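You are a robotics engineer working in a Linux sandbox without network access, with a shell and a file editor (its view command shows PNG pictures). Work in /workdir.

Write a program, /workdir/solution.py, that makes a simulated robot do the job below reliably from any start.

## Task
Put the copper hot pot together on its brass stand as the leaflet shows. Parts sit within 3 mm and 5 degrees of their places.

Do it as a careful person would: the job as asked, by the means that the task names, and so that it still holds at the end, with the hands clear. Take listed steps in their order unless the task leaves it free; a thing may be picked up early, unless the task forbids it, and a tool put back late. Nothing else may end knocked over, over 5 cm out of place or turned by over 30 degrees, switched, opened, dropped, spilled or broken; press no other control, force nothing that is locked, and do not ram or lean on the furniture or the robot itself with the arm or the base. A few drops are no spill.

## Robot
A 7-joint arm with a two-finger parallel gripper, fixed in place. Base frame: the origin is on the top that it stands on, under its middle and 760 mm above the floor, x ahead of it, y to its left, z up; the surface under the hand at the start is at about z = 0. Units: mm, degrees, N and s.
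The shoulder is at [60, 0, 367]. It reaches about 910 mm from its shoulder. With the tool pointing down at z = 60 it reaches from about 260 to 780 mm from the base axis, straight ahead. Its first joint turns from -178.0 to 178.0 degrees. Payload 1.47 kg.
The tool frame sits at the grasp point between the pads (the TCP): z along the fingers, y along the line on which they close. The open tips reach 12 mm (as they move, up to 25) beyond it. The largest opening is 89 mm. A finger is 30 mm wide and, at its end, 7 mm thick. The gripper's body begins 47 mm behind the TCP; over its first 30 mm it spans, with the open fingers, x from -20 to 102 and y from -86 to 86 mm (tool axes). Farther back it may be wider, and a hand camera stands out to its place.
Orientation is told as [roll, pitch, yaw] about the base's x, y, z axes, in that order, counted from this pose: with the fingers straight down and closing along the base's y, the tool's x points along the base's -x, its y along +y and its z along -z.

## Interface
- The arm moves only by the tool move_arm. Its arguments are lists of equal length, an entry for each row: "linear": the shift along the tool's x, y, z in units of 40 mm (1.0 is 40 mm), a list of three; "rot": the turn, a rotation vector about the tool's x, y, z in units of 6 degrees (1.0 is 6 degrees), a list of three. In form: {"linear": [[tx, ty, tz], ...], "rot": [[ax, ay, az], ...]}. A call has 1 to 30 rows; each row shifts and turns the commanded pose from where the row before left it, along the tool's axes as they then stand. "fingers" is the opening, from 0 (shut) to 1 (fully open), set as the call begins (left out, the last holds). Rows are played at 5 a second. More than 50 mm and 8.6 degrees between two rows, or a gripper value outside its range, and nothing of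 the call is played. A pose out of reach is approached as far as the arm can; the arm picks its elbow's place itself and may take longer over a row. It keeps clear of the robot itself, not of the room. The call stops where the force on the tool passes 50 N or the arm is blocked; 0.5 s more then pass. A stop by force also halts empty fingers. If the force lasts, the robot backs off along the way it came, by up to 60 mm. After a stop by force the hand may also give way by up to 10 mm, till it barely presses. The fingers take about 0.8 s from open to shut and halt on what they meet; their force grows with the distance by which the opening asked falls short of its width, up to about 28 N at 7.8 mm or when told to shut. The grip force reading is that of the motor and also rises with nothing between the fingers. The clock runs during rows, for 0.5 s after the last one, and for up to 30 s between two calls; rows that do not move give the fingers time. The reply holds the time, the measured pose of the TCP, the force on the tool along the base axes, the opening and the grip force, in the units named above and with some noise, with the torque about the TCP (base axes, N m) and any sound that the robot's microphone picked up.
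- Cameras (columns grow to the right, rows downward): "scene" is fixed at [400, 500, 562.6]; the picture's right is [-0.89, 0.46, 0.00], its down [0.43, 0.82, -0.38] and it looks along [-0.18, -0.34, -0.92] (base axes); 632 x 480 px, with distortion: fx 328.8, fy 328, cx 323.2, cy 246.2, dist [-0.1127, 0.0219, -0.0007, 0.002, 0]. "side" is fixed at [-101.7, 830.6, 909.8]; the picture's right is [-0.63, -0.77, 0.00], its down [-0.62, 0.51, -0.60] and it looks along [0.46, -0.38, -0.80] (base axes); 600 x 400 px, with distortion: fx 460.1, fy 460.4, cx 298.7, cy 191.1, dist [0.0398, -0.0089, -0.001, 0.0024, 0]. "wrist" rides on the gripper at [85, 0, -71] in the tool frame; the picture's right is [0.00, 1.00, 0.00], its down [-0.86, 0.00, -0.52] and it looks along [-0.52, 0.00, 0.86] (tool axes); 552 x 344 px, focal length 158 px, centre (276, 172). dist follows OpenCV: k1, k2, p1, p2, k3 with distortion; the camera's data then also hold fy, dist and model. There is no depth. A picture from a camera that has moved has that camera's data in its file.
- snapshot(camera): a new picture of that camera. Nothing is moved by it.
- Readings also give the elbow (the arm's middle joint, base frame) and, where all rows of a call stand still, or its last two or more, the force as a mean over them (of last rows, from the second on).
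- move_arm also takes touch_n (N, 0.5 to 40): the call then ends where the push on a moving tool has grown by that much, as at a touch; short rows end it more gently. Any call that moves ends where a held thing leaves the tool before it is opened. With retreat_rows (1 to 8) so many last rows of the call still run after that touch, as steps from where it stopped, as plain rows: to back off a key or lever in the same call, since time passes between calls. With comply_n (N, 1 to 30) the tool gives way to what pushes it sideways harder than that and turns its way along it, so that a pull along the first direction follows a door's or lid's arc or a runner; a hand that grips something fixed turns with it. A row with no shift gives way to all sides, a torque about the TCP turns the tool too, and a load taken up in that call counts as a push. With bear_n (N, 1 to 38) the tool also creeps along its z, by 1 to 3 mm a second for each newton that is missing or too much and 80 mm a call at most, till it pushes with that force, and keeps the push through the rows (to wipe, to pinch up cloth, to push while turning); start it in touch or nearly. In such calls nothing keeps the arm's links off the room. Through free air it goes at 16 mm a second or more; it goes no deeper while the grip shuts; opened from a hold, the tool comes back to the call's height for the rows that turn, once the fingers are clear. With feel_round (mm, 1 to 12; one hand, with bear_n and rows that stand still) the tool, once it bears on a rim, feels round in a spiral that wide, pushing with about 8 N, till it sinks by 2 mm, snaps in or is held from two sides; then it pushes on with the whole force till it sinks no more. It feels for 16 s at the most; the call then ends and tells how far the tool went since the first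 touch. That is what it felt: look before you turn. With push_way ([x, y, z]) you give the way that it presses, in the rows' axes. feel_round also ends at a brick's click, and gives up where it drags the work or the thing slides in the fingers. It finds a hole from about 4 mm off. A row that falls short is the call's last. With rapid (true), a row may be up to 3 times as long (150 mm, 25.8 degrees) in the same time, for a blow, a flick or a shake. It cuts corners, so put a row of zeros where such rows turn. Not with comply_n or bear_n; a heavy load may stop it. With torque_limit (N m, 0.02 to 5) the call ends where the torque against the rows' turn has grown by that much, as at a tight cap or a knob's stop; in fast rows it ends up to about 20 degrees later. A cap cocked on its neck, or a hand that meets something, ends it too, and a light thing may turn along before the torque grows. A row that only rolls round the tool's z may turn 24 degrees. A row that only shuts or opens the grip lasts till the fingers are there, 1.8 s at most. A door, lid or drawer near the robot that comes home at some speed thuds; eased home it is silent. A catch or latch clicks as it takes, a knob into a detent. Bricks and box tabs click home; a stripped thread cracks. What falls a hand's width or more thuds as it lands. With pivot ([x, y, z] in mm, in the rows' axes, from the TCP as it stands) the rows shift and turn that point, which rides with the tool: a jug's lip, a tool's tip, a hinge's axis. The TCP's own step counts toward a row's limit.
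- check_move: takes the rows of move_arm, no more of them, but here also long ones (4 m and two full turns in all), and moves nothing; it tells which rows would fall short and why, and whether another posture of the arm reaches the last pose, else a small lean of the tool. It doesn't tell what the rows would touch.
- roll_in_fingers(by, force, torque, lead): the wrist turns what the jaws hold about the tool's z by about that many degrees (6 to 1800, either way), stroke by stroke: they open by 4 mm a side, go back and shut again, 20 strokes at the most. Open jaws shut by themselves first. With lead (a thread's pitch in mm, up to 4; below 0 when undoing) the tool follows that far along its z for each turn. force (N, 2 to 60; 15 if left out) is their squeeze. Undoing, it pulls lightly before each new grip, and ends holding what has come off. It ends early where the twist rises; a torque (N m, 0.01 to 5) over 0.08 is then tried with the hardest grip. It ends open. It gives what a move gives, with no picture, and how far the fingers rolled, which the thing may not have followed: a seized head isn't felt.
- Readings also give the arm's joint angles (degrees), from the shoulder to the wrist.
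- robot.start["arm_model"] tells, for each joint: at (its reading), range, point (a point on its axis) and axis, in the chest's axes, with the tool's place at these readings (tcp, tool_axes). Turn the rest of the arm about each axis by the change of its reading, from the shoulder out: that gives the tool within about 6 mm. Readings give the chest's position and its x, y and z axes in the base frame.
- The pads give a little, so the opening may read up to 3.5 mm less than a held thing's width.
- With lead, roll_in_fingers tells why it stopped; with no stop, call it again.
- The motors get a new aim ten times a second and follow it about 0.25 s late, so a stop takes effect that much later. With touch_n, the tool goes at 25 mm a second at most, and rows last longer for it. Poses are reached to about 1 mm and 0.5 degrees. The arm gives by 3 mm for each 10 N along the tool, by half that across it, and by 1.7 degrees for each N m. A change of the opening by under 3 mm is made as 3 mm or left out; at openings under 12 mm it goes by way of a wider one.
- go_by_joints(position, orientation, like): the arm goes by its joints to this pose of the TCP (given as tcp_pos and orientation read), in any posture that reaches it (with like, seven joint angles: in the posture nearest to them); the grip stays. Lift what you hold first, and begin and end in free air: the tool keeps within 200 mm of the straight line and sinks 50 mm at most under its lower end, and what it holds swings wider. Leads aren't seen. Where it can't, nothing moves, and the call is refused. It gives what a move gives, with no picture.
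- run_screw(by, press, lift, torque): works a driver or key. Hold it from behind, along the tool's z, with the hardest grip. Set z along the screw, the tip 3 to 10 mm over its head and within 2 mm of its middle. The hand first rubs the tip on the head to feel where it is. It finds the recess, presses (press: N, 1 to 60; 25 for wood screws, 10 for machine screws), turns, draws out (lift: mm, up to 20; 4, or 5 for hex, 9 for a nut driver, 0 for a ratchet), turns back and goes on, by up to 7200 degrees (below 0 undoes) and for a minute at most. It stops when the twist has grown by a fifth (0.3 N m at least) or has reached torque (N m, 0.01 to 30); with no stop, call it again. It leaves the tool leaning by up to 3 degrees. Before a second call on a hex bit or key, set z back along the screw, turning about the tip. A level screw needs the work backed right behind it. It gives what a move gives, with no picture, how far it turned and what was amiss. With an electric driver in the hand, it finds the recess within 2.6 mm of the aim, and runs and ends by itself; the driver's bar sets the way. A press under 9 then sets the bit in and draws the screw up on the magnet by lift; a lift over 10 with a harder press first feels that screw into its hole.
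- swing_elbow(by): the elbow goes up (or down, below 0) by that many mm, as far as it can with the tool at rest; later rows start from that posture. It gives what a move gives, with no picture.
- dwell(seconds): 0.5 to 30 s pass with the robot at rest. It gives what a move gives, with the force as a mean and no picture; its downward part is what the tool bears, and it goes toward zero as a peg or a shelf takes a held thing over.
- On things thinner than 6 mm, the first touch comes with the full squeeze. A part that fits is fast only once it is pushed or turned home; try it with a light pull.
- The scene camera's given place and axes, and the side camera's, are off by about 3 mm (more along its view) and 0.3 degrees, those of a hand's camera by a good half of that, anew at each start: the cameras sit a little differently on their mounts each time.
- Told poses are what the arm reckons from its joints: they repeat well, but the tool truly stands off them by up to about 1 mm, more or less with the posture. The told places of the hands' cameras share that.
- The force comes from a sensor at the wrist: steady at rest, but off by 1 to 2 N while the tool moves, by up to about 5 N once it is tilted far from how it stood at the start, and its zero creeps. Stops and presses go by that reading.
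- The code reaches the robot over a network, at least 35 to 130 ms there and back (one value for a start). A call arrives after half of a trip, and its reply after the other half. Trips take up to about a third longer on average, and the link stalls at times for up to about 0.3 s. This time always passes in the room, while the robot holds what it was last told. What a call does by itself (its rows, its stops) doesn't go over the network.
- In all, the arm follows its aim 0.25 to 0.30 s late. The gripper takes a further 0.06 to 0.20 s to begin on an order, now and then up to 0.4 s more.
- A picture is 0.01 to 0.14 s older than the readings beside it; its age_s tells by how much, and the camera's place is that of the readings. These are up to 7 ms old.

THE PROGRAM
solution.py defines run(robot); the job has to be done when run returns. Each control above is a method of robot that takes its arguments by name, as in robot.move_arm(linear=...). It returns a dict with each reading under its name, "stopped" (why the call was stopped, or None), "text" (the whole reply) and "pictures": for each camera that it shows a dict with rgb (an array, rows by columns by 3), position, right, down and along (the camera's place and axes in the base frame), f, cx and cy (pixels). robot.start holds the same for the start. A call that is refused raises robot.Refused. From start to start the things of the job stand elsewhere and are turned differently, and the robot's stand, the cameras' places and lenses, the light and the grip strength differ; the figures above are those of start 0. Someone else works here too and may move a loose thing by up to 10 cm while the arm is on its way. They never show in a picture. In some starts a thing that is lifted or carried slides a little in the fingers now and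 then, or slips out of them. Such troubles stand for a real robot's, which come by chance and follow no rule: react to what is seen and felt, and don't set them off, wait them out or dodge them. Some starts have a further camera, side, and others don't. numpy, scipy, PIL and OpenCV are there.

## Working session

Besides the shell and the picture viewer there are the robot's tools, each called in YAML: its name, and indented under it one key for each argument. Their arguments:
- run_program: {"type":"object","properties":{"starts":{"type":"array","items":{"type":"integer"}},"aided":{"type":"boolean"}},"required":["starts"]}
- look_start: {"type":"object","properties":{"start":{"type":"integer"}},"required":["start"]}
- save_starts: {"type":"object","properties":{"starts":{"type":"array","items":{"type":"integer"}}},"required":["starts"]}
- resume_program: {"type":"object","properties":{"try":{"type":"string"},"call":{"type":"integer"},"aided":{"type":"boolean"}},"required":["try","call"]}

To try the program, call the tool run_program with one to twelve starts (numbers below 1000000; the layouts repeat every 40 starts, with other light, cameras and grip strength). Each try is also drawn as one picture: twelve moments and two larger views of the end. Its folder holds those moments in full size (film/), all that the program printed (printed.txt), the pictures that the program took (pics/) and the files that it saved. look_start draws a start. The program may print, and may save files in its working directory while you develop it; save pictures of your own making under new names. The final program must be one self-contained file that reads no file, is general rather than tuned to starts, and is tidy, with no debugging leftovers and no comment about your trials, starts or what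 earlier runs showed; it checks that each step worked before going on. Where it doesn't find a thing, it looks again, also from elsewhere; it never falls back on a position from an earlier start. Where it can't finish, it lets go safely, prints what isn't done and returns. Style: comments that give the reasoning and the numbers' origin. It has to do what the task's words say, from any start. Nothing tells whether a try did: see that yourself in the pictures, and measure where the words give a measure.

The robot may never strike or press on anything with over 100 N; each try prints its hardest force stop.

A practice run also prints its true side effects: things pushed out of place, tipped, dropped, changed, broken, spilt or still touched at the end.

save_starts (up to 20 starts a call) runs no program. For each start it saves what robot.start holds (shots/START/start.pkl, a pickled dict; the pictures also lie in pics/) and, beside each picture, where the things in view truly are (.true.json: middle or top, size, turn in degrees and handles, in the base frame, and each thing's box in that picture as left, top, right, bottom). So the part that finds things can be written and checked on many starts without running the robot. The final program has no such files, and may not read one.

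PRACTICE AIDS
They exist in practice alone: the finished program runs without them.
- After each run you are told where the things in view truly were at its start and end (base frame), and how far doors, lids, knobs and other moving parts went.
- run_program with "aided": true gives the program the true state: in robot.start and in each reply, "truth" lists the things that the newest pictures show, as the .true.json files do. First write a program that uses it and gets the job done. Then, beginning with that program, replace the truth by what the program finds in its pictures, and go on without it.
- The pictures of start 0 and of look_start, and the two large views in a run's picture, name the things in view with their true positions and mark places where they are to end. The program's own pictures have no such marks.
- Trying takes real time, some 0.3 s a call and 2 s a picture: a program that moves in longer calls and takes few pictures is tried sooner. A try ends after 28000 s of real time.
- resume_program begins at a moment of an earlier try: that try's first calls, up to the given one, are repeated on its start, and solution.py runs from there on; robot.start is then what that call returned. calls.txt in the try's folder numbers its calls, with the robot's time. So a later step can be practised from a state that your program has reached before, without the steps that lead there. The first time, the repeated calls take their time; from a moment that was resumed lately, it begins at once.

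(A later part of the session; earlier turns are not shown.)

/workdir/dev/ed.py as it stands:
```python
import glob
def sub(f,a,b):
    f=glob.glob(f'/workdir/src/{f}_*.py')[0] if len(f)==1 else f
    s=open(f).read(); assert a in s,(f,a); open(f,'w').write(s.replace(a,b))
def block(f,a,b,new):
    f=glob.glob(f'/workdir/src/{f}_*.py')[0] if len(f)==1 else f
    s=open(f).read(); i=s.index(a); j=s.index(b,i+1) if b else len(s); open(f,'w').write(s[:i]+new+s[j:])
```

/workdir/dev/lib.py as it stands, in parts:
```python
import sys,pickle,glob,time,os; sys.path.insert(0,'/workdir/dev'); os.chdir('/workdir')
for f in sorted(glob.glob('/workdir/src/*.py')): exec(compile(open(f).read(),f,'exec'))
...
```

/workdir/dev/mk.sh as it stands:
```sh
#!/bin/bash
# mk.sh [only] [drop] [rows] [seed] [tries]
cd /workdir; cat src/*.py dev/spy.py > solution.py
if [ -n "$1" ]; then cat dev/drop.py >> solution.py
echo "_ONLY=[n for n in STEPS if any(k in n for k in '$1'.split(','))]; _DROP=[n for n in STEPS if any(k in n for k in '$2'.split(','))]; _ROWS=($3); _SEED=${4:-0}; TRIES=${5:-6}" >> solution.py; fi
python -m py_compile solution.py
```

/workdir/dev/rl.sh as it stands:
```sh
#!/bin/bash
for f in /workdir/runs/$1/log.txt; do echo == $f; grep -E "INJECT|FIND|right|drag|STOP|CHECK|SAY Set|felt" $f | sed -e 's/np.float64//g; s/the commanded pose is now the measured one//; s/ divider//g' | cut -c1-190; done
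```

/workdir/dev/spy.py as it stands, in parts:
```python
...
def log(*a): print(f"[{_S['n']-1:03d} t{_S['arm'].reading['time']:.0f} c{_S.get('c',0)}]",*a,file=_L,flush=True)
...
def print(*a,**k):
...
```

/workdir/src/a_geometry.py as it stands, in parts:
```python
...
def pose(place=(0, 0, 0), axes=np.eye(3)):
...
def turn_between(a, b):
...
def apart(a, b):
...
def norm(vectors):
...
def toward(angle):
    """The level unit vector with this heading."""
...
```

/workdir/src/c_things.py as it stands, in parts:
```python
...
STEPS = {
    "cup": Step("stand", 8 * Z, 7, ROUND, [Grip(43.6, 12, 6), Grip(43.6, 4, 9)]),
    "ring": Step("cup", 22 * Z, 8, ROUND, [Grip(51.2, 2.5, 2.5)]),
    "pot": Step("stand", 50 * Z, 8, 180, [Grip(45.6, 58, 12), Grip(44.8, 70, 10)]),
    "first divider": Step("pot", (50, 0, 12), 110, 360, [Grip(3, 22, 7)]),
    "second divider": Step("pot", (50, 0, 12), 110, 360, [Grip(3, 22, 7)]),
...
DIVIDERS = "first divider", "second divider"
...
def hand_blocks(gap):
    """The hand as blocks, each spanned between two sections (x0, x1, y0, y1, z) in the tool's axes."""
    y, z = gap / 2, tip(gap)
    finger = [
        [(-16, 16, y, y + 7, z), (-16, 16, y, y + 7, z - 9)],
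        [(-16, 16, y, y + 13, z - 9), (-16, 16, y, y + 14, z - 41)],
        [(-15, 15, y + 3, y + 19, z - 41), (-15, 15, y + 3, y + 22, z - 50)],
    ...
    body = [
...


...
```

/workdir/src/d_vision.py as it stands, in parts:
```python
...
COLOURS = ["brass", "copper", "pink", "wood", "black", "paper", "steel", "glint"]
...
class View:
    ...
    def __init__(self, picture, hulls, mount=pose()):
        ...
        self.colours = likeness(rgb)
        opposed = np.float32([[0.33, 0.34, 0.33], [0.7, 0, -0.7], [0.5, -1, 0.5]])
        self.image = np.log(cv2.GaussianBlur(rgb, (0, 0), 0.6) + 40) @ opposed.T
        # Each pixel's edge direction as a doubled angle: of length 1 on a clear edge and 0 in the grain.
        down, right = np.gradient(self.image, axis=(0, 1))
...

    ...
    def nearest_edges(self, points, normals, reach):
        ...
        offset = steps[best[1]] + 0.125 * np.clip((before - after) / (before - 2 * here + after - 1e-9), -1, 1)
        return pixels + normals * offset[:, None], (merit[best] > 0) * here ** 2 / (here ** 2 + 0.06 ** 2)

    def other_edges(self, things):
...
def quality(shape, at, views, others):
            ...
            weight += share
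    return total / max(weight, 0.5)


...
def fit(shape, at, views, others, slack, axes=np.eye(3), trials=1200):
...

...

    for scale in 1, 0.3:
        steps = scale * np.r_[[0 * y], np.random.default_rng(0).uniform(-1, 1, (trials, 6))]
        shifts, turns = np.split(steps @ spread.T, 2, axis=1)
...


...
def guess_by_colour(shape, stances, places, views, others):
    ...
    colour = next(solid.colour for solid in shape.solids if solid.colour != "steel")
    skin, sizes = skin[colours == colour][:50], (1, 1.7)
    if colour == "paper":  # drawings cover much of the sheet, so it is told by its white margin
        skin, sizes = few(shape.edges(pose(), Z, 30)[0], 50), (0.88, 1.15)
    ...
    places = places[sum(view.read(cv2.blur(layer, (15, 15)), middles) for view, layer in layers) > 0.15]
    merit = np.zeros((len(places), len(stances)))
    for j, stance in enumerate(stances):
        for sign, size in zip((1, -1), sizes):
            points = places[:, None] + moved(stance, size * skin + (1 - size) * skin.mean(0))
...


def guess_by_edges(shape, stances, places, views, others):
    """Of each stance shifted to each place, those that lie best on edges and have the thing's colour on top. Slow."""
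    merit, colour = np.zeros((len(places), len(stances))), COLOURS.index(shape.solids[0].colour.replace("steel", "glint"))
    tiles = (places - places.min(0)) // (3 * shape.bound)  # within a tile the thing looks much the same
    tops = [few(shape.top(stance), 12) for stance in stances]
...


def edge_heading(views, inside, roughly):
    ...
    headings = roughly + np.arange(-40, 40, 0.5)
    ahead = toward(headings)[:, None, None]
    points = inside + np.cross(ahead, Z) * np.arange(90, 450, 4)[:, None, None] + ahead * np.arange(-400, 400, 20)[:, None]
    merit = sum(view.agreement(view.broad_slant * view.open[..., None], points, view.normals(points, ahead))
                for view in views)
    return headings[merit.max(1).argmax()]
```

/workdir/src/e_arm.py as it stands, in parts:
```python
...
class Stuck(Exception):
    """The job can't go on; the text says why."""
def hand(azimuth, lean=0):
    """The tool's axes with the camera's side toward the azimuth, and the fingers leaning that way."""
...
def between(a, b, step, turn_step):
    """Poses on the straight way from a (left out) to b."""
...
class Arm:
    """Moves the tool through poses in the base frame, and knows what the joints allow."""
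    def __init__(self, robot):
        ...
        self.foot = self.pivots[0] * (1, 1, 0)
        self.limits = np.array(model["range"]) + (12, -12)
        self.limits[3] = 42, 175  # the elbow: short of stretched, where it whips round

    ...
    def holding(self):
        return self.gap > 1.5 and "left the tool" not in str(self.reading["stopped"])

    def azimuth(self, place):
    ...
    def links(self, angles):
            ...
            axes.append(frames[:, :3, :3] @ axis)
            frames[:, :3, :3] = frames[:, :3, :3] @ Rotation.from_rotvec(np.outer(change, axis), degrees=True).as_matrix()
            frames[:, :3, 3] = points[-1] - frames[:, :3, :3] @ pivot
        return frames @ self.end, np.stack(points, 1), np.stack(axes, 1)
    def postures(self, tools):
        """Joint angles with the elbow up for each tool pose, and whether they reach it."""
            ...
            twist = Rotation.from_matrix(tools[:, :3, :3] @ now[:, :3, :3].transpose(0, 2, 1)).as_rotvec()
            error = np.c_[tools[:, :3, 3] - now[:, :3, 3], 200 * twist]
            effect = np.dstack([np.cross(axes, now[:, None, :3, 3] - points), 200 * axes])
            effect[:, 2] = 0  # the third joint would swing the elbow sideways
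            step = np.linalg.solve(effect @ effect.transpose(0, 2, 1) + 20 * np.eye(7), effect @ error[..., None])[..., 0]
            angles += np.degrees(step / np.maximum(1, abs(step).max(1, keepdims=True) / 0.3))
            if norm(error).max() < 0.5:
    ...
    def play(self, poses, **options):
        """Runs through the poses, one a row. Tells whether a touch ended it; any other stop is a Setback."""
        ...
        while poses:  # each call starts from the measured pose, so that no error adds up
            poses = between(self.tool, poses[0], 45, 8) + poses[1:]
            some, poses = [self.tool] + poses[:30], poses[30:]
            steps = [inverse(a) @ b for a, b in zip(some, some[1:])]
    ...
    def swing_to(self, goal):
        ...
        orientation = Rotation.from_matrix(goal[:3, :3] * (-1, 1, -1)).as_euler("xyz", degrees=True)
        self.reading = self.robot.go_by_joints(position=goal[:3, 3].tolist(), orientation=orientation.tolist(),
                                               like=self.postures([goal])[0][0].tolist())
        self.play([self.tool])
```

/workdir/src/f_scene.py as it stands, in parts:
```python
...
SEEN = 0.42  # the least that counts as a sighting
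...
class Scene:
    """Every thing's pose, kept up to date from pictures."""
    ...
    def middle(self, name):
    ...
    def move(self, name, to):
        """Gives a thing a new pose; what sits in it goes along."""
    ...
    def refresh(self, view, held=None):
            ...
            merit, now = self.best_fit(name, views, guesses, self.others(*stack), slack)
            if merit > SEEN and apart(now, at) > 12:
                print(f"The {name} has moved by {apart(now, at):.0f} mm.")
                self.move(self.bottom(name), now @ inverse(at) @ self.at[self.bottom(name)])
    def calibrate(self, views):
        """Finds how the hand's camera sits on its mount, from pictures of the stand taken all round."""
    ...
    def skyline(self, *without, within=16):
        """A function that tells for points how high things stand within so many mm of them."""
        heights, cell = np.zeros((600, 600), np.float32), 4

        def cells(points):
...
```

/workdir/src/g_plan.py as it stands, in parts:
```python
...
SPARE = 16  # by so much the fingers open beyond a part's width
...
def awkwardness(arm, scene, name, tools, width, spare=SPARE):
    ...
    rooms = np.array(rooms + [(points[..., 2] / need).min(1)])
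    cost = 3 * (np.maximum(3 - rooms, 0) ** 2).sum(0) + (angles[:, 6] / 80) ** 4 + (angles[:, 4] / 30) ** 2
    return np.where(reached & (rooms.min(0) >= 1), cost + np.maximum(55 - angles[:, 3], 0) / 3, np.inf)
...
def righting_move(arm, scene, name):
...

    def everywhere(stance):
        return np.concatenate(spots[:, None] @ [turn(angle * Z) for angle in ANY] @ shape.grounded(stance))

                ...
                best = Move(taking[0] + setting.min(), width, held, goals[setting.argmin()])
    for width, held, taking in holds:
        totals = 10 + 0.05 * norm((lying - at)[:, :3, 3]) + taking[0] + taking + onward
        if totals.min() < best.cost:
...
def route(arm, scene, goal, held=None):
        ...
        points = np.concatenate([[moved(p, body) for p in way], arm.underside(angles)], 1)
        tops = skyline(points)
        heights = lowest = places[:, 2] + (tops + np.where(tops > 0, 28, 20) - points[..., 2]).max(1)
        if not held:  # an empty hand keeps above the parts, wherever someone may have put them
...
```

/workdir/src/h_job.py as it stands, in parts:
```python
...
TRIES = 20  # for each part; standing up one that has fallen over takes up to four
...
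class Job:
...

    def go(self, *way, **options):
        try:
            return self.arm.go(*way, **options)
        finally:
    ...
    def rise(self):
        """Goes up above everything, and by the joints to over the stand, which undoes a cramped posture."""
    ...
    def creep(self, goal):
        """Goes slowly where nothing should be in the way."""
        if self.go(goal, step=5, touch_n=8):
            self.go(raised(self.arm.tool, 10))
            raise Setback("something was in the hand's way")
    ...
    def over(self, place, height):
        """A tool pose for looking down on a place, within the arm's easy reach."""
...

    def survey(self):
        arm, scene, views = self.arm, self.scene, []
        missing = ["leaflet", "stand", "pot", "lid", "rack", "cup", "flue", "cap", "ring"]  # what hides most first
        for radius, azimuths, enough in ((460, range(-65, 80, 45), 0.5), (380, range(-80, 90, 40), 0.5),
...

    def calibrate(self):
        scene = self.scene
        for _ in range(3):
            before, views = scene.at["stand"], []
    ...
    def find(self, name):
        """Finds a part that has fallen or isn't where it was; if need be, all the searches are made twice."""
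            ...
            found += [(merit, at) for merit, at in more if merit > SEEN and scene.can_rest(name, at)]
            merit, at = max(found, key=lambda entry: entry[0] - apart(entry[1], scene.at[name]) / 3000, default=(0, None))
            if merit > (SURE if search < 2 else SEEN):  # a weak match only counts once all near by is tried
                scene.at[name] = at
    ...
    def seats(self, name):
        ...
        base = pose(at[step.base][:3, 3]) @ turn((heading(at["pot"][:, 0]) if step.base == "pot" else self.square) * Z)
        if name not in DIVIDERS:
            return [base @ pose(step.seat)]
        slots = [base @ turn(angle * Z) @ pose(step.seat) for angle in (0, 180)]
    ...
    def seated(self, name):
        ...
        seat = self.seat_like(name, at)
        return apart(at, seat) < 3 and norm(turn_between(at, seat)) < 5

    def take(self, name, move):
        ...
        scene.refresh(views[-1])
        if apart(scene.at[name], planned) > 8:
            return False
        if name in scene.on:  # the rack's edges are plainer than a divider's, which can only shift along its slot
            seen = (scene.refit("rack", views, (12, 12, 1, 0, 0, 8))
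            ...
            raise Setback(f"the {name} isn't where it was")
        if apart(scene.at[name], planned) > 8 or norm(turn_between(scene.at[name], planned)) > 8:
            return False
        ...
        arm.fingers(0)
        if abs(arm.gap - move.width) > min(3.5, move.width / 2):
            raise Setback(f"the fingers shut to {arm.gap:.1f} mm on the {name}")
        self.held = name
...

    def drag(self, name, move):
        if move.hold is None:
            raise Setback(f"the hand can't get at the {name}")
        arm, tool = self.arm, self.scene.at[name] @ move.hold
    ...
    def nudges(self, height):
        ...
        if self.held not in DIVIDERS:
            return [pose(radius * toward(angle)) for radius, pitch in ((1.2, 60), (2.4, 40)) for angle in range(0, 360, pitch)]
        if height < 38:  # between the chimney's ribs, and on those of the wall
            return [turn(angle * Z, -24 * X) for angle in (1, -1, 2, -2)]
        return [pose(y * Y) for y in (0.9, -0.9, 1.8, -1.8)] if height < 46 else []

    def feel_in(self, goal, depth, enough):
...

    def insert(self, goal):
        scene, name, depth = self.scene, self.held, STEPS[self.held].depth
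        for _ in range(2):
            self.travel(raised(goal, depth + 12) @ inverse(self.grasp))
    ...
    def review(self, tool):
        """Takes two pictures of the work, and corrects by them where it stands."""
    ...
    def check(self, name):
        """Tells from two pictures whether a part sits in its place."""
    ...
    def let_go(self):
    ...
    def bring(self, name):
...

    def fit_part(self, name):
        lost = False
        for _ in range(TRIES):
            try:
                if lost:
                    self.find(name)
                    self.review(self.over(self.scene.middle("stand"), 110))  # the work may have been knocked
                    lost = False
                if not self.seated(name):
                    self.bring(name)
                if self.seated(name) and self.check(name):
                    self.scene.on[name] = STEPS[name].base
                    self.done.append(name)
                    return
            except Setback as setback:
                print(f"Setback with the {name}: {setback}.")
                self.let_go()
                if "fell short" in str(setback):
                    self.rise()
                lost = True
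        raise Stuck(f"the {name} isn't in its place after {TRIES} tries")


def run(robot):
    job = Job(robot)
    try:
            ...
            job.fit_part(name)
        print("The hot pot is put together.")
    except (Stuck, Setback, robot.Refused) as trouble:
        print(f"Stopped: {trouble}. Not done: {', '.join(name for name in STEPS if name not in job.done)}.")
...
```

```bash
cd /workdir && cat > /tmp/e.py <<'E'
import sys; sys.path.insert(0,'/workdir/dev')
from ed import *
sub('d','''    merit, colour = np.zeros((len(places), len(stances))), COLOURS.index(shape.solids[0].colour.replace("steel", "glint"))
''','''    merit = np.zeros((len(places), len(stances)))
    colour = COLOURS.index(shape.solids[0].colour.replace("steel", "glint"))
''')
sub('d','''    ahead = toward(headings)[:, None, None]
    points = inside + np.cross(ahead, Z) * np.arange(90, 450, 4)[:, None, None] + ahead * np.arange(-400, 400, 20)[:, None]
''','''    ahead = toward(headings)[:, None, None]
    lines = inside + np.cross(ahead, Z) * np.arange(90, 450, 4)[:, None, None]  # from just beyond the stand's foot
    points = lines + ahead * np.arange(-400, 400, 20)[:, None]
''')
sub('e','''            frames[:, :3, :3] = frames[:, :3, :3] @ Rotation.from_rotvec(np.outer(change, axis), degrees=True).as_matrix()
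''','''            turns = Rotation.from_rotvec(np.outer(change, axis), degrees=True).as_matrix()
            frames[:, :3, :3] = frames[:, :3, :3] @ turns
''')
sub('e','''            error = np.c_[tools[:, :3, 3] - now[:, :3, 3], 200 * twist]
''','''            error = np.c_[tools[:, :3, 3] - now[:, :3, 3], 200 * twist]  # a turn counts as at a hand's length
''')
sub('e','''            step = np.linalg.solve(effect @ effect.transpose(0, 2, 1) + 20 * np.eye(7), effect @ error[..., None])[..., 0]
''','''            damped = effect @ effect.transpose(0, 2, 1) + 20 * np.eye(7)
            step = np.linalg.solve(damped, effect @ error[..., None])[..., 0]
''')
sub('e','''+ (12, -12)
''','''+ (12, -12)  # a reserve, as the arm picks its own elbow
''')
sub('e','''        return self.gap > 1.5 and "left the tool" not in str(self.reading["stopped"])
''','''        return self.gap > 1.5 and "left the tool" not in str(self.reading["stopped"])  # half a divider's thickness
''')
sub('e','''            poses = between(self.tool, poses[0], 45, 8) + poses[1:]
''','''            poses = between(self.tool, poses[0], 45, 8) + poses[1:]  # a row may have 50 mm and 8.6 degrees
''')
block('e','''        self.reading = self.robot.go_by_joints(''',None,'''        try:
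            self.reading = self.robot.go_by_joints(position=goal[:3, 3].tolist(), orientation=orientation.tolist(),
                                                   like=self.postures([goal])[0][0].tolist())
            self.play([self.tool])
        except self.robot.Refused:
            self.go(goal)


''')
sub('h','''            merit, at = max(found, key=lambda entry: entry[0] - apart(entry[1], scene.at[name]) / 3000, default=(0, None))
''','''            merit, at = max(found, default=(0, None),  # of two alike, the nearer one
                            key=lambda entry: entry[0] - apart(entry[1], scene.at[name]) / 3000)
''')
sub('h','''            return [pose(radius * toward(angle)) for radius, pitch in ((1.2, 60), (2.4, 40)) for angle in range(0, 360, pitch)]
''','''            return [pose(radius * toward(angle)) for radius, pitch in ((1.2, 60), (2.4, 40))
                    for angle in range(0, 360, pitch)]
''')
block('h','    def fit_part(','def run(','''    def fit_part(self, name):
        """Brings a part to its place till it is seen to sit there."""
        trouble = None
        for _ in range(TRIES):
            try:
                if trouble:
                    if "fell short" in trouble:
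                        self.rise()
                    self.find(name)
                    self.review(self.over(self.scene.middle("stand"), 110))  # the work may have been knocked
                    trouble = None
                if not self.seated(name):
                    self.bring(name)
                if self.seated(name) and self.check(name):
                    self.scene.on[name] = STEPS[name].base
                    self.done.append(name)
                    return
            except Setback as setback:
                trouble = str(setback)
                print(f"Setback with the {name}: {trouble}.")
                self.let_go()
        raise Stuck(f"the {name} isn't in its place after {TRIES} tries")


''')
sub('h','''        print("The hot pot is put together.")
''','''        print("The hot pot is put together." if job.seated("pot") else "All parts are on, but the pot has shifted.")
''')
# comments on where numbers come from
sub('d','''        # Each pixel's edge direction''','''        # Each pixel's edge direction''')
sub('d','''        opposed = np.float32([[0.33, 0.34, 0.33], [0.7, 0, -0.7], [0.5, -1, 0.5]])
''','''        # Brightness and two colour contrasts, as logarithms so that edges in shade count as much as those in light.
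        opposed = np.float32([[0.33, 0.34, 0.33], [0.7, 0, -0.7], [0.5, -1, 0.5]])
''')
sub('d','''        return pixels + normals * offset[:, None], (merit[best] > 0) * here ** 2 / (here ** 2 + 0.06 ** 2)
''','''        weight = (merit[best] > 0) * here ** 2 / (here ** 2 + 0.06 ** 2)  # a step of under 6 % may be grain
        return pixels + normals * offset[:, None], weight
''')
sub('d','''    return total / max(weight, 0.5)
''','''    return total / max(weight, 0.5)  # less than half an outline is weaker proof
''')
sub('d','''    for scale in 1, 0.3:
''','''    for scale in 1, 0.3:  # a coarse and a finer scatter of poses bring it within the 3 pixels that align reaches
''')
sub('d','''    skin, sizes = skin[colours == colour][:50], (1, 1.7)
''','''    skin, sizes = skin[colours == colour][:50], (1, 1.7)  # the skin itself, and blown up to lie beside the thing
''')
sub('f','''            if merit > SEEN and apart(now, at) > 12:
''','''            if merit > SEEN and apart(now, at) > 12:  # less is within a far view's error
''')
sub('f','''        """A function that tells for points how high things stand within so many mm of them."""
        heights, cell = np.zeros((600, 600), np.float32), 4
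''','''        """A function that tells for points how high things stand within so many mm of them."""
        heights, cell = np.zeros((600, 600), np.float32), 4  # 1.2 m to each side, beyond the arm's reach
''')
sub('g','''    cost = 3 * (np.maximum(3 - rooms, 0) ** 2).sum(0)''','''    # Three times the needed room costs nothing; a twisted wrist or a nearly straight elbow costs more and more.
    cost = 3 * (np.maximum(3 - rooms, 0) ** 2).sum(0)''')
sub('g','''        tops = skyline(points)
''','''        tops = skyline(points)  # the clearance below allows for a part that slides down, and for cut corners
''')
sub('g','''    def everywhere(stance):
''','''    def everywhere(stance):  # at each free spot and each heading
''')
sub('g','''    for width, held, taking in holds:
''','''    for width, held, taking in holds:  # moving it as it lies is charged with standing it up from there
''')
sub('h','''        return apart(at, seat) < 3 and norm(turn_between(at, seat)) < 5
''','''        return apart(at, seat) < 3 and norm(turn_between(at, seat)) < 5  # the task's tolerances
''')
sub('h','''        if apart(scene.at[name], planned) > 8:
            return False
''','''        if apart(scene.at[name], planned) > SPARE / 2:
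            return False
''')
sub('h','''        if apart(scene.at[name], planned) > 8 or''','''        if apart(scene.at[name], planned) > SPARE / 2 or''')
sub('h','''        if abs(arm.gap - move.width) > min(3.5, move.width / 2):
''','''        if abs(arm.gap - move.width) > min(3.5, move.width / 2):  # the pads give by up to 3.5 mm
''')
sub('h','''        if self.go(goal, step=5, touch_n=8):
''','''        if self.go(goal, step=5, touch_n=8):  # above the 5 N by which the force may read wrong
''')
sub('h','''    def go(self, *way, **options):
        try:''','''    def go(self, *way, **options):
        """As Arm.go; the held part's pose follows."""
        try:''')
sub('h','''    def survey(self):
''','''    def survey(self):
        """Finds every thing; what one sweep misses is sought from a nearer and a farther one."""
''')
sub('h','''    def calibrate(self):
''','''    def calibrate(self):
        """Takes the pictures for Scene.calibrate; anew, if someone moves the stand meanwhile."""
''')
sub('h','''    def drag(self, name, move):
''','''    def drag(self, name, move):
        """Sets the shut fingers on a part and slides it; 6 N let the pads grip it better than the table does."""
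''')
sub('h','''    def insert(self, goal):
''','''    def insert(self, goal):
        """Carries the held part over its place, looks at both once more, and lowers it in."""
''')
sub('h','''        if name not in DIVIDERS:
            return [base @ pose(step.seat)]''','''        if name not in DIVIDERS:
            return [base @ pose(step.seat)]''')
sub('h','''if height < 46 else []
''','''if height < 46 else []  # higher up is the pot's rim
''')
sub('c','''    """The hand as blocks, each spanned between two sections (x0, x1, y0, y1, z) in the tool's axes."""
''','''    """The hand as blocks, each spanned between two sections (x0, x1, y0, y1, z) in the tool's axes.

    The sizes are the stated ones, filled in from the fixed cameras' pictures of the hand.
    """
''')
E
python /tmp/e.py; awk 'length>120{print FILENAME":"FNR": "$0}' src/*.py; dev/mk.sh
```

```text
(no output)
```

```bash
cd /workdir && sed -i "s/filled in from the fixed cameras' pictures of the hand/filled in from pictures of the hand/" src/c_things.py && dev/mk.sh && echo ok
```

```text
ok
```

run_program:
  starts: [100,101,102,103,104,105,106,107,108,109,110,111]

```text
start 100: the program ran to its end; ended at 502 s after 222 calls; force stops 0; side effects: none; picture: runs/029_start100/film.png
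truly, at the start (base frame, mm): steel fuel cup middle [747.0, 168.0, 15.0], turned -164.0 degrees; black flame ring middle [820.0, 15.0, 10.0], turned 9.0 degrees; copper chimney pot middle [704.0, -99.0, 56.0], turned -142.0 degrees; steel divider middle [671.0, 286.0, 27.0], turned -69.0 degrees; steel divider middle [626.0, 269.0, 27.0], turned 111.0 degrees; copper ring lid middle [412.0, 229.0, 19.0], turned 113.0 degrees; brass flue middle [446.0, 515.0, 33.0], turned -117.0 degrees; damper cap middle [540.0, 403.0, 15.0], turned 118.0 degrees; divider rack middle [649.0, 278.0, 9.0], turned 111.0 degrees; brass burner stand middle [601.0, 112.0, 29.0], turned 130.0 degrees
truly, at the end (base frame, mm): steel fuel cup middle [601.0, 112.0, 23.0], turned -169.0 degrees; black flame ring middle [600.0, 112.0, 40.0], turned 19.0 degrees; copper chimney pot middle [601.0, 111.0, 106.0], turned -53.0 degrees; steel divider middle [631.0, 72.0, 83.0], turned -53.0 degrees; steel divider middle [570.0, 151.0, 83.0], turned 127.0 degrees; copper ring lid middle [601.0, 110.0, 123.0], turned 126.0 degrees; brass flue middle [601.0, 112.0, 183.0], turned -168.0 degrees; damper cap middle [602.0, 112.0, 223.0], turned 84.0 degrees; brass burner stand middle [601.0, 112.0, 29.0], turned 130.0 degrees; divider rack middle [647.0, 277.0, 9.0], turned 112.0 degrees
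The cup has slid by 1 mm in the fingers.
The pot has slid by 2 mm in the fingers.
The flue has slid by 47 mm in the fingers.
The hot pot is put together.

start 101: the program ran to its end; ended at 516 s after 243 calls; force stops 0; side effects: none; picture: runs/029_start101/film.png
truly, at the start (base frame, mm): steel fuel cup middle [669.0, 129.0, 15.0], turned -105.0 degrees; black flame ring middle [787.0, -48.0, 10.0], turned -63.0 degrees; copper chimney pot middle [640.0, -159.0, 56.0], turned 39.0 degrees; steel divider middle [558.0, 255.0, 27.0], turned -48.0 degrees; steel divider middle [522.0, 223.0, 27.0], turned 132.0 degrees; copper ring lid middle [277.0, 184.0, 19.0], turned 118.0 degrees; brass flue middle [415.0, 266.0, 33.0], turned 134.0 degrees; damper cap middle [356.0, 351.0, 15.0], turned 139.0 degrees; divider rack middle [540.0, 239.0, 9.0], turned 132.0 degrees
truly, at the end (base frame, mm): steel fuel cup middle [531.0, 42.0, 23.0], turned -110.0 degrees; black flame ring middle [531.0, 42.0, 40.0], turned -54.0 degrees; copper chimney pot middle [530.0, 40.0, 106.0], turned 131.0 degrees; steel divider middle [563.0, 3.0, 83.0], turned -48.0 degrees; steel divider middle [497.0, 78.0, 83.0], turned 131.0 degrees; copper ring lid middle [530.0, 40.0, 123.0], turned 131.0 degrees; brass flue middle [530.0, 41.0, 183.0], turned 118.0 degrees; damper cap middle [530.0, 42.0, 223.0], turned 104.0 degrees; brass burner stand middle [530.0, 41.0, 29.0], turned 130.0 degrees; divider rack middle [540.0, 239.0, 9.0], turned 132.0 degrees; leaflet middle [374.0, -269.0, 133.0], turned 131.0 degrees
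The hot pot is put together.

start 102: the program ran to its end; ended at 640 s after 282 calls; force stops 0; side effects: none; picture: runs/029_start102/film.png
truly, at the start (base frame, mm): steel fuel cup middle [484.0, 588.0, 15.0], turned 95.0 degrees; black flame ring middle [570.0, 631.0, 10.0], turned 174.0 degrees; copper chimney pot middle [596.0, 460.0, 56.0], turned -90.0 degrees; steel divider middle [241.0, 668.0, 27.0], turned -3.0 degrees; steel divider middle [239.0, 620.0, 27.0], turned 177.0 degrees; copper ring lid middle [98.0, 417.0, 19.0], turned 49.0 degrees; brass flue middle [120.0, 691.0, 33.0], turned -144.0 degrees; damper cap middle [41.0, 590.0, 15.0], turned -171.0 degrees; leaflet middle [463.0, 117.0, 133.0], turned 157.0 degrees; brass burner stand middle [346.0, 504.0, 29.0], turned 175.0 degrees
truly, at the end (base frame, mm): steel fuel cup middle [346.0, 505.0, 23.0], turned 83.0 degrees; black flame ring middle [346.0, 505.0, 40.0], turned -83.0 degrees; copper chimney pot middle [345.0, 504.0, 106.0], turned -6.0 degrees; steel divider middle [395.0, 499.0, 83.0], turned -6.0 degrees; steel divider middle [296.0, 509.0, 83.0], turned 174.0 degrees; copper ring lid middle [345.0, 504.0, 123.0], turned -5.0 degrees; brass flue middle [345.0, 505.0, 183.0], turned -162.0 degrees; damper cap middle [345.0, 505.0, 223.0], turned 154.0 degrees; brass burner stand middle [346.0, 504.0, 29.0], turned 175.0 degrees; divider rack middle [240.0, 644.0, 9.0], turned 177.0 degrees
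Setback with the cup: the cup isn't between the fingers.
The cup has slid by 1 mm in the fingers.
The ring has slid by 3 mm in the fingers.
The hot pot is put together.

start 103: the program ran to its end; ended at 465 s after 209 calls; force stops 0; side effects: none; picture: runs/029_start103/film.png
truly, at the start (base frame, mm): steel fuel cup middle [631.0, 164.0, 15.0], turned 15.0 degrees; black flame ring middle [741.0, 36.0, 10.0], turned -87.0 degrees; copper chimney pot middle [685.0, -174.0, 56.0], turned 135.0 degrees; steel divider middle [516.0, 254.0, 27.0], turned -58.0 degrees; steel divider middle [475.0, 228.0, 27.0], turned 122.0 degrees; copper ring lid middle [292.0, 152.0, 19.0], turned 133.0 degrees; brass flue middle [393.0, 282.0, 33.0], turned 20.0 degrees; damper cap middle [345.0, 414.0, 15.0], turned -10.0 degrees; divider rack middle [496.0, 241.0, 9.0], turned 122.0 degrees; brass burner stand middle [530.0, 41.0, 29.0], turned 130.0 degrees
truly, at the end (base frame, mm): steel fuel cup middle [531.0, 41.0, 23.0], turned 10.0 degrees; black flame ring middle [531.0, 41.0, 40.0], turned -77.0 degrees; copper chimney pot middle [531.0, 40.0, 106.0], turned 129.0 degrees; steel divider middle [562.0, 1.0, 83.0], turned -51.0 degrees; steel divider middle [499.0, 79.0, 83.0], turned 129.0 degrees; copper ring lid middle [530.0, 40.0, 123.0], turned 129.0 degrees; brass flue middle [531.0, 41.0, 183.0], turned -17.0 degrees; damper cap middle [532.0, 41.0, 223.0], turned -61.0 degrees; brass burner stand middle [530.0, 41.0, 29.0], turned 130.0 degrees; divider rack middle [496.0, 241.0, 9.0], turned 123.0 degrees; leaflet middle [332.0, -275.0, 133.0], turned 111.0 degrees
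The hot pot is put together.

start 104: the program ran to its end; ended at 485 s after 215 calls; force stops 0; side effects: none; picture: runs/029_start104/film.png
truly, at the start (base frame, mm): steel fuel cup middle [590.0, -294.0, 15.0], turned -129.0 degrees; black flame ring middle [284.0, -255.0, 10.0], turned -14.0 degrees; copper chimney pot middle [417.0, -481.0, 56.0], turned 20.0 degrees; steel divider middle [582.0, -69.0, 27.0], turned -83.0 degrees; steel divider middle [534.0, -75.0, 27.0], turned 97.0 degrees; copper ring lid middle [324.0, -32.0, 19.0], turned 176.0 degrees; brass flue middle [552.0, 127.0, 33.0], turned 9.0 degrees; damper cap middle [591.0, 48.0, 15.0], turned 95.0 degrees; brass burner stand middle [454.0, -246.0, 29.0], turned 85.0 degrees; leaflet middle [76.0, -409.0, 133.0], turned 73.0 degrees
truly, at the end (base frame, mm): steel fuel cup middle [454.0, -246.0, 23.0], turned -134.0 degrees; black flame ring middle [455.0, -246.0, 40.0], turned -5.0 degrees; copper chimney pot middle [455.0, -245.0, 106.0], turned 85.0 degrees; steel divider middle [450.0, -295.0, 83.0], turned -96.0 degrees; steel divider middle [459.0, -195.0, 83.0], turned 85.0 degrees; copper ring lid middle [455.0, -246.0, 123.0], turned 84.0 degrees; brass flue middle [455.0, -245.0, 183.0], turned -42.0 degrees; damper cap middle [455.0, -244.0, 223.0], turned 60.0 degrees; brass burner stand middle [454.0, -246.0, 29.0], turned 85.0 degrees; divider rack middle [558.0, -72.0, 9.0], turned 97.0 degrees
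The lid has slid by 2 mm in the fingers.
The hot pot is put together.

start 105: the program ran to its end; ended at 487 s after 210 calls; force stops 0; side effects: none; picture: runs/029_start105/film.png
truly, at the start (base frame, mm): steel fuel cup middle [632.0, 137.0, 15.0], turned 127.0 degrees; black flame ring middle [585.0, -115.0, 10.0], turned 16.0 degrees; copper chimney pot middle [721.0, -215.0, 56.0], turned 51.0 degrees; steel divider middle [494.0, 227.0, 27.0], turned -68.0 degrees; steel divider middle [449.0, 209.0, 27.0], turned 112.0 degrees; copper ring lid middle [301.0, 144.0, 19.0], turned 141.0 degrees; brass flue middle [357.0, 355.0, 33.0], turned 39.0 degrees; damper cap middle [418.0, 433.0, 15.0], turned 80.0 degrees; brass burner stand middle [530.0, 41.0, 29.0], turned 130.0 degrees; divider rack middle [471.0, 218.0, 9.0], turned 112.0 degrees; leaflet middle [387.0, -271.0, 133.0], turned 134.0 degrees
truly, at the end (base frame, mm): steel fuel cup middle [531.0, 41.0, 23.0], turned 122.0 degrees; black flame ring middle [531.0, 40.0, 40.0], turned 55.0 degrees; copper chimney pot middle [531.0, 40.0, 106.0], turned 131.0 degrees; steel divider middle [564.0, 2.0, 83.0], turned -49.0 degrees; steel divider middle [498.0, 78.0, 83.0], turned 131.0 degrees; copper ring lid middle [531.0, 40.0, 123.0], turned 130.0 degrees; brass flue middle [531.0, 41.0, 183.0], turned 6.0 degrees; damper cap middle [531.0, 41.0, 223.0], turned 46.0 degrees; brass burner stand middle [530.0, 41.0, 29.0], turned 130.0 degrees; divider rack middle [472.0, 218.0, 9.0], turned 112.0 degrees; leaflet middle [387.0, -271.0, 133.0], turned 134.0 degrees
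The hot pot is put together.

start 106: the program ran to its end; ended at 944 s after 377 calls; force stops 0; side effects: none; picture: runs/029_start106/film.png
truly, at the start (base frame, mm): steel fuel cup middle [746.0, 39.0, 15.0], turned -51.0 degrees; black flame ring middle [808.0, -91.0, 10.0], turned -153.0 degrees; copper chimney pot middle [637.0, -165.0, 56.0], turned 53.0 degrees; steel divider middle [494.0, 270.0, 27.0], turned -69.0 degrees; steel divider middle [449.0, 253.0, 27.0], turned 111.0 degrees; copper ring lid middle [311.0, 130.0, 19.0], turned 131.0 degrees; brass flue middle [388.0, 450.0, 33.0], turned -99.0 degrees; damper cap middle [601.0, 211.0, 15.0], turned 42.0 degrees; brass burner stand middle [530.0, 41.0, 29.0], turned 130.0 degrees; divider rack middle [472.0, 262.0, 9.0], turned 111.0 degrees; leaflet middle [404.0, -243.0, 133.0], turned 132.0 degrees
truly, at the end (base frame, mm): steel fuel cup middle [531.0, 41.0, 23.0], turned -38.0 degrees; black flame ring middle [531.0, 41.0, 40.0], turned -143.0 degrees; copper chimney pot middle [530.0, 40.0, 106.0], turned 130.0 degrees; steel divider middle [563.0, 2.0, 83.0], turned -50.0 degrees; steel divider middle [498.0, 78.0, 83.0], turned 130.0 degrees; copper ring lid middle [532.0, 40.0, 123.0], turned 130.0 degrees; brass flue middle [531.0, 40.0, 183.0], turned -149.0 degrees; damper cap middle [531.0, 41.0, 223.0], turned 37.0 degrees; brass burner stand middle [530.0, 41.0, 29.0], turned 130.0 degrees; leaflet middle [404.0, -243.0, 133.0], turned 132.0 degrees; divider rack middle [472.0, 266.0, 9.0], turned 108.0 degrees
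Setback with the cup: the cup isn't between the fingers.
Setback with the second divider: the held thing left the tool.
The lid has slid by 7 mm in the fingers.
The hot pot is put together.

start 107: the program ran to its end; ended at 581 s after 247 calls; force stops 0; side effects: none; picture: runs/029_start107/film.png
truly, at the start (base frame, mm): steel fuel cup middle [604.0, 101.0, 15.0], turned 106.0 degrees; black flame ring middle [707.0, -59.0, 10.0], turned -128.0 degrees; copper chimney pot middle [601.0, -176.0, 56.0], turned 141.0 degrees; steel divider middle [520.0, 202.0, 27.0], turned -41.0 degrees; steel divider middle [489.0, 166.0, 27.0], turned 139.0 degrees; copper ring lid middle [271.0, 171.0, 19.0], turned 159.0 degrees; brass flue middle [245.0, 371.0, 33.0], turned -50.0 degrees; damper cap middle [426.0, 263.0, 15.0], turned -174.0 degrees; brass burner stand middle [460.0, 41.0, 29.0], turned 130.0 degrees; divider rack middle [504.0, 184.0, 9.0], turned 139.0 degrees; leaflet middle [328.0, -283.0, 133.0], turned 125.0 degrees
truly, at the end (base frame, mm): steel fuel cup middle [460.0, 41.0, 23.0], turned 101.0 degrees; black flame ring middle [460.0, 41.0, 40.0], turned -102.0 degrees; copper chimney pot middle [461.0, 41.0, 106.0], turned 128.0 degrees; steel divider middle [430.0, 81.0, 83.0], turned 129.0 degrees; steel divider middle [491.0, 3.0, 83.0], turned -52.0 degrees; copper ring lid middle [462.0, 42.0, 123.0], turned 126.0 degrees; brass flue middle [461.0, 42.0, 183.0], turned -107.0 degrees; damper cap middle [462.0, 42.0, 223.0], turned 167.0 degrees; brass burner stand middle [460.0, 41.0, 29.0], turned 130.0 degrees; divider rack middle [504.0, 184.0, 9.0], turned 139.0 degrees; leaflet middle [328.0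, -283.0, 133.0], turned 125.0 degrees
The flue has moved by 72 mm.
The flue has slid by 1 mm in the fingers.
The hot pot is put together.

start 108: the program ran to its end; ended at 534 s after 230 calls; force stops 0; side effects: none; picture: runs/029_start108/film.png
truly, at the start (base frame, mm): steel fuel cup middle [772.0, -57.0, 15.0], turned 21.0 degrees; black flame ring middle [400.0, -88.0, 10.0], turned -99.0 degrees; copper chimney pot middle [671.0, -177.0, 56.0], turned -118.0 degrees; steel divider middle [532.0, 224.0, 27.0], turned -50.0 degrees; steel divider middle [495.0, 193.0, 27.0], turned 130.0 degrees; copper ring lid middle [301.0, 104.0, 19.0], turned 131.0 degrees; brass flue middle [325.0, 289.0, 33.0], turned -85.0 degrees; damper cap middle [404.0, 428.0, 15.0], turned 33.0 degrees; divider rack middle [514.0, 208.0, 9.0], turned 130.0 degrees; brass burner stand middle [530.0, 41.0, 29.0], turned 130.0 degrees
truly, at the end (base frame, mm): steel fuel cup middle [531.0, 41.0, 23.0], turned -43.0 degrees; black flame ring middle [532.0, 42.0, 40.0], turned -59.0 degrees; copper chimney pot middle [531.0, 42.0, 106.0], turned -49.0 degrees; steel divider middle [498.0, 81.0, 83.0], turned 131.0 degrees; steel divider middle [563.0, 5.0, 83.0], turned -50.0 degrees; copper ring lid middle [532.0, 42.0, 123.0], turned 131.0 degrees; brass flue middle [531.0, 42.0, 183.0], turned -120.0 degrees; damper cap middle [530.0, 42.0, 223.0], turned -3.0 degrees; brass burner stand middle [530.0, 41.0, 29.0], turned 130.0 degrees; divider rack middle [513.0, 208.0, 9.0], turned 130.0 degrees
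The cup has slid by 1 mm in the fingers.
The hot pot is put together.

start 109: the program ran to its end; ended at 478 s after 210 calls; force stops 0; side effects: none; picture: runs/029_start109/film.png
truly, at the start (base frame, mm): steel fuel cup middle [235.0, -439.0, 15.0], turned 131.0 degrees; black flame ring middle [555.0, -419.0, 10.0], turned -166.0 degrees; copper chimney pot middle [441.0, -635.0, 56.0], turned 87.0 degrees; steel divider middle [540.0, -207.0, 27.0], turned -115.0 degrees; steel divider middle [496.0, -187.0, 27.0], turned 65.0 degrees; copper ring lid middle [320.0, -116.0, 19.0], turned 90.0 degrees; brass flue middle [534.0, 16.0, 33.0], turned -73.0 degrees; damper cap middle [536.0, -100.0, 15.0], turned -92.0 degrees; divider rack middle [518.0, -197.0, 9.0], turned 65.0 degrees
truly, at the end (base frame, mm): steel fuel cup middle [405.0, -346.0, 23.0], turned 157.0 degrees; black flame ring middle [405.0, -346.0, 40.0], turned -141.0 degrees; copper chimney pot middle [404.0, -346.0, 106.0], turned 84.0 degrees; steel divider middle [399.0, -395.0, 83.0], turned -96.0 degrees; steel divider middle [410.0, -296.0, 83.0], turned 84.0 degrees; copper ring lid middle [405.0, -347.0, 123.0], turned 83.0 degrees; brass flue middle [404.0, -345.0, 183.0], turned -125.0 degrees; damper cap middle [404.0, -345.0, 223.0], turned -126.0 degrees; brass burner stand middle [404.0, -346.0, 29.0], turned 85.0 degrees; divider rack middle [517.0, -196.0, 9.0], turned 65.0 degrees; leaflet middle [52.0, -444.0, 133.0], turned 80.0 degrees
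The hot pot is put together.

start 110: the program ran to its end; ended at 716 s after 305 calls; force stops 0; side effects: none; picture: runs/029_start110/film.png
truly, at the start (base frame, mm): steel fuel cup middle [544.0, -542.0, 15.0], turned 109.0 degrees; black flame ring middle [541.0, -671.0, 10.0], turned -100.0 degrees; copper chimney pot middle [386.0, -543.0, 56.0], turned 92.0 degrees; steel divider middle [617.0, -233.0, 27.0], turned -98.0 degrees; steel divider middle [569.0, -226.0, 27.0], turned 82.0 degrees; copper ring lid middle [388.0, -140.0, 19.0], turned 19.0 degrees; brass flue middle [615.0, -120.0, 33.0], turned -175.0 degrees; damper cap middle [596.0, 32.0, 15.0], turned -8.0 degrees; leaflet middle [101.0, -440.0, 133.0], turned 92.0 degrees; brass burner stand middle [454.0, -346.0, 29.0], turned 85.0 degrees
truly, at the end (base frame, mm): steel fuel cup middle [454.0, -346.0, 23.0], turned 89.0 degrees; black flame ring middle [454.0, -346.0, 40.0], turned -106.0 degrees; copper chimney pot middle [454.0, -345.0, 106.0], turned 84.0 degrees; steel divider middle [449.0, -395.0, 83.0], turned -96.0 degrees; steel divider middle [458.0, -296.0, 83.0], turned 85.0 degrees; copper ring lid middle [453.0, -346.0, 123.0], turned 84.0 degrees; brass flue middle [454.0, -346.0, 183.0], turned -145.0 degrees; damper cap middle [454.0, -346.0, 223.0], turned -43.0 degrees; brass burner stand middle [454.0, -346.0, 29.0], turned 85.0 degrees; divider rack middle [583.0, -261.0, 9.0], turned 96.0 degrees; leaflet middle [101.0, -440.0, 133.0], turned 92.0 degrees
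Setback with the ring: the ring isn't between the fingers.
The lid has slid by 3 mm in the fingers.
Setback with the flue: the held thing left the tool.
The rack has moved by 32 mm.
The flue has slid by 4 mm in the fingers.
The hot pot is put together.

start 111: the program ran to its end; ended at 487 s after 213 calls; force stops 0; side effects: none; picture: runs/029_start111/film.png
truly, at the start (base frame, mm): steel fuel cup middle [492.0, 31.0, 15.0], turned 10.0 degrees; black flame ring middle [633.0, 275.0, 10.0], turned -75.0 degrees; copper chimney pot middle [666.0, -22.0, 56.0], turned 122.0 degrees; steel divider middle [559.0, 375.0, 27.0], turned -47.0 degrees; steel divider middle [524.0, 342.0, 27.0], turned 133.0 degrees; copper ring lid middle [264.0, 310.0, 19.0], turned -45.0 degrees; brass flue middle [328.0, 429.0, 33.0], turned 22.0 degrees; damper cap middle [403.0, 517.0, 15.0], turned -131.0 degrees; brass burner stand middle [530.0, 183.0, 29.0], turned 130.0 degrees; leaflet middle [422.0, -124.0, 133.0], turned 134.0 degrees; divider rack middle [541.0, 359.0, 9.0], turned 133.0 degrees
truly, at the end (base frame, mm): steel fuel cup middle [531.0, 183.0, 23.0], turned 35.0 degrees; black flame ring middle [532.0, 183.0, 40.0], turned -95.0 degrees; copper chimney pot middle [530.0, 183.0, 106.0], turned 129.0 degrees; steel divider middle [562.0, 144.0, 83.0], turned -51.0 degrees; steel divider middle [499.0, 222.0, 83.0], turned 130.0 degrees; copper ring lid middle [531.0, 183.0, 123.0], turned -51.0 degrees; brass flue middle [531.0, 183.0, 183.0], turned -12.0 degrees; damper cap middle [532.0, 183.0, 223.0], turned -166.0 degrees; brass burner stand middle [530.0, 183.0, 29.0], turned 130.0 degrees; divider rack middle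 [540.0, 357.0, 9.0], turned 133.0 degrees; leaflet middle [422.0, -124.0, 133.0], turned 134.0 degrees
The cup has slid by 1 mm in the fingers.
The pot has slid by 6 mm in the fingers.
The hot pot is put together.
```

```bash
cd /workdir && grep -E "(pot|flue|lid)" runs/029_start100/log.txt | grep -vE "search|HOVER|move" | sed 's/np.float64//g' | cut -c1-160; echo;  grep -E "(pot|lid)" runs/029_start107/log.txt | grep -vE "search|HOVER|move" | sed 's/np.float64//g' | cut -c1-160; echo; sed -n '/take flue/,/CHECK flue/p' runs/029_start110/log.txt | sed 's/np.float64//g' | cut -c1-160
```

```text
[013 t90 c38] SAY The cup has slid by 1 mm in the fingers.
[024 t170 c77] refit pot True [0.83, 0.82] [-0.4 -1.1  0.4] [0.  0.  0.1]
[026 t182 c83] take pot True q 0.77 gap 46.1 [1.5, -0.3, -0.2]
[027 t188 c86] refit pot True [0.54, 0.79, 0.8, 0.27, 0.76, 0.79, 0.22] [-1.5 -1.9 -0.2] [-0.   0.   0.1]
[027 t188 c86] SAY The pot has slid by 2 mm in the fingers.
[027 t194 c88] lower pot 0.1 [0.2, -0.3, -4.7] True gap 46.1 off [-0.2  0.1]
[029 t206 c95] refit pot True [0.82, 0.82] [ 0.7  0.3 -0.1] [ 0.   0.  -0.5]
[029 t206 c95] CHECK pot True [ 0.7  0.3 -0.1] [ 0.   0.  -0.5]  129.5
[036 t272 c122] refit pot True [0.85] [-0.2 -0.2 -0.2] [ 0.  0. -0.]
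[043 t337 c148] refit pot True [0.82] [ 0.1 -0.2  0.3] [0.  0.  0.4]
[045 t348 c153] refit lid True [0.87, 0.87] [ 0.4 -1.2  0.8] [0.  0.  0.3]
[047 t359 c159] take lid True q 0.85 gap 51.8 [0.5, 0.2, 0.4]
[048 t364 c161] refit lid True [0.81, 0.83, 0.83, 0.35, 0.59, 0.53, 0.32] [ 0. -0.  0.] [ 0.  -0.  -0.5]
[048 t373 c163] lower lid 0.3 [0.6, -0.1, -1.3] True gap 51.8 off [ 0.2 -0.8]
[050 t386 c169] refit pot True [0.72] [-0.2  0.1  0.3] [ 0.   0.  -0.3]
[050 t386 c169] refit lid True [0.81, 0.8] [-0.6  1.3 -0.9] [0.  0.  0.8]
[050 t386 c169] CHECK lid True [-0.3  1.2 -1.2] [0.  0.  1.1]  -49.3
[052 t405 c175] refit flue True [0.91, 0.91] [ 1.5 -4.2  0.6] [ 0.  0. -0.]
[054 t415 c181] take flue True q 0.84 gap 43.5 [0.4, 0.1, 0.6]
[055 t422 c183] refit flue True [0.01, 0.11, 0.19, 0.9, 0.18, 0.12, 0.13] [-39.4  -6.7 -25.3] [-7.6 45.1  0.1]
[055 t422 c183] SAY The flue has slid by 47 mm in the fingers.
[055 t432 c188] lower flue -4.8 [0.8, 0.1, 1.1] True gap 37.8 off [-3.2 -0. ]
[057 t448 c197] refit pot True [0.59] [-0.7 -0.2  0.6] [ 0.   0.  -2.3]
[057 t448 c197] refit flue True [0.7, 0.71] [-0.7  0.2  0.2] [0. 0. 0.]
[057 t448 c197] CHECK flue True [-0.   0.4 -0.4] [0. 0. 0.]  -50.4
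[064 t497 c220] refit pot True [0.63] [-0.  -0.2  0.2] [0. 0. 0.]
[064 t497 c220] SAY The hot pot is put together.

[024 t175 c75] refit pot True [0.83, 0.83] [-1.2  2.1  0.2] [ 0.   0.  -0.8]
[026 t189 c81] take pot True q 0.79 gap 44.3 [1.3, -0.9, 0.4]
[027 t193 c83] refit pot True [0.77, 0.78, 0.78, 0.3, 0.36, 0.74, 0.16] [ 0. -0. -0.] [ 0.  -0.   1.8]
[027 t199 c85] lower pot 0.3 [-0.1, 0.0, -5.1] True gap 44.3 off [ 0.3 -0.2]
[029 t212 c91] refit pot True [0.82, 0.83] [0.9 0.2 0.3] [ 0.   0.  -1.7]
[029 t212 c91] CHECK pot True [0.9 0.2 0.3] [ 0.   0.  -1.7]  -51.7
[040 t313 c137] refit pot True [0.84] [-0.   0.1 -0. ] [ 0.   0.  -0.1]
[047 t406 c174] refit pot True [0.81] [-0.2  0.1 -0.1] [ 0.   0.  -0.1]
[049 t419 c179] refit lid True [0.88, 0.88] [-0.3 -0.2  0.5] [0.  0.  0.4]
[051 t430 c185] take lid True q 0.9 gap 54.0 [-2.0, -1.6, 7.4]
[052 t435 c187] refit lid True [0.78, 0.8, 0.81, 0.28, 0.55, 0.56, 0.36] [-0. -0.  0.] [-0.   0.   1.8]
[052 t445 c189] lower lid -0.2 [0.1, -0.7, -1.8] True gap 54.0 off [ 0.8 -0.1]
[054 t457 c195] refit pot True [0.73] [ 0.1  0.1 -0.2] [ 0.   0.  -0.7]
[054 t457 c195] refit lid True [0.79, 0.79] [ 1.4  0.4 -0.5] [ 0.   0.  -1.7]
[054 t457 c195] CHECK lid True [ 1.3  0.3 -0.3] [ 0.  0. -1.]  -53.6
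[062 t508 c216] SAY The flue has slid by 1 mm in the fingers.
[064 t526 c224] refit pot True [0.6] [ 0.1 -0.   0.2] [0.  0.  0.2]
[071 t574 c245] refit pot True [0.61] [-0.1 -0.1  0.2] [ 0.   0.  -0.2]
[071 t574 c245] SAY The hot pot is put together.

[071 t562 c241] take flue True q 0.84 gap 44.8 [-0.2, 0.3, -0.4]
[071 t562 c241]   grasp [-0.2  0.8 38.2] 
[071 t562 c242] STOP stopped in row 9: the held thing left the tool; the commanded pose is now the measured one [536.1, -228.5, 121.1] [-0.7, 0.4, -1.3]
[071 t565 c242] SAY Setback with the flue: the held thing left the tool.
[076 t593 c255] search rack 0.72 [ 582.5 -260.3    0.9] yaw -84.1 tilt 0.0
[076 t593 c255] SAY The rack has moved by 32 mm.
[076 t593 c255] search flue 0 None
[076 t593 c255] search flue 0.86 [ 578.8 -188.8    0. ] yaw 1.3 tilt 0.0
[076 t593 c255] search flue 0.23 [ 564.9 -202.7   23. ] yaw 134.1 tilt 93.5
[076 t593 c255] search flue 0.65 [ 578.5 -189.2   66. ] yaw 0.8 tilt 180.0
[076 t593 c255] FIND flue [ 578.8 -188.8    0. ] yaw 1.3 tilt 0.0  cpu 6
[078 t609 c259] refit pot True [0.71] [-0.1  0.   0.2] [0.  0.  0.2]
[078 t609 c259] move flue 0.2 43.7 ('lean 0', [54.0, -6.0], '[ 453.2 -345.9  150.3] yaw 39.4 tilt 0.0')
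[080 t624 c264] refit flue True [0.91, 0.91] [ 0.1 -0.2  0.5] [ 0.  0. -0.]
[082 t634 c270] take flue True q 0.83 gap 43.1 [0.0, 0.5, -0.4]
[082 t634 c270]   grasp [ 0.6  0.7 37.7] 
[083 t639 c272] refit flue True [0.35, 0.77, 0.77, 0.07, 0.61, 0.36, 0.39] [-0.8  0.7 -3.8] [0. 0. 0.]
[083 t639 c272] SAY The flue has slid by 4 mm in the fingers.
[083 t639 c272] HOVER flue 
[083 t645 c274] lower flue -0.0 [-0.3, 0.3, -0.4] True gap 42.4 off [ 0.  -0.4]
[085 t657 c280] refit pot True [0.68] [0.2 0.2 0.6] [ 0.  0. -0.]
[085 t657 c280] refit flue True [0.65, 0.65] [ 0.2  0.4 -0.2] [0. 0. 0.]
[085 t657 c280] CHECK flue True [-0.1  0.2 -0.8] [0. 0. 0.]  39.4
```

```bash
cd /workdir && cat > dev/t14.py <<'E'
import re,sys,glob,numpy as np
for n in 'pot','lid':
  out=[]
  for L in sorted(glob.glob(f'/workdir/runs/{sys.argv[1]}/log.txt')):
    a=None; lean=None
    for l in open(L):
        m=re.search(rf'move {n} .*lean (-?\d+)',l)
        if m: lean=m[1]
        m=re.search(rf'refit {n} True \[.*?\] \[(.*?)\] \[(.*?)\]',l)
        if m:
            who=glob.glob(L[:-7]+'v_'+l[1:4]+'*')[0].split('_')[-1][:-4]; s=float(m[2].split()[2])
            if who=='insert': a=s; d=np.linalg.norm([float(x) for x in m[1].split()])
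            elif who=='review': b=s
        if f'CHECK {n} True' in l and a is not None:
            out.append((a,b,round(float(d)),lean,L.split('/')[-2][1:].replace('start',''))); a=None
  print(n,len(out),' '.join(f'{a}/{b}/d{d}/l{lean}/{r};' for a,b,d,lean,r in sorted(out) if abs(a)>.7 or abs(b)>1.1))
  A=np.array([o[:2] for o in out]); print(A.mean(0),A.std(0),(A.sum(1)).std())
E
python dev/t14.py '02[0789]*'
```

```text
Traceback (most recent call last):
  File "/workdir/dev/t14.py", line 15, in <module>
    out.append((a,b,round(float(d)),lean,L.split('/')[-2][1:].replace('start',''))); a=None
                  ^
NameError: name 'b' is not defined
```

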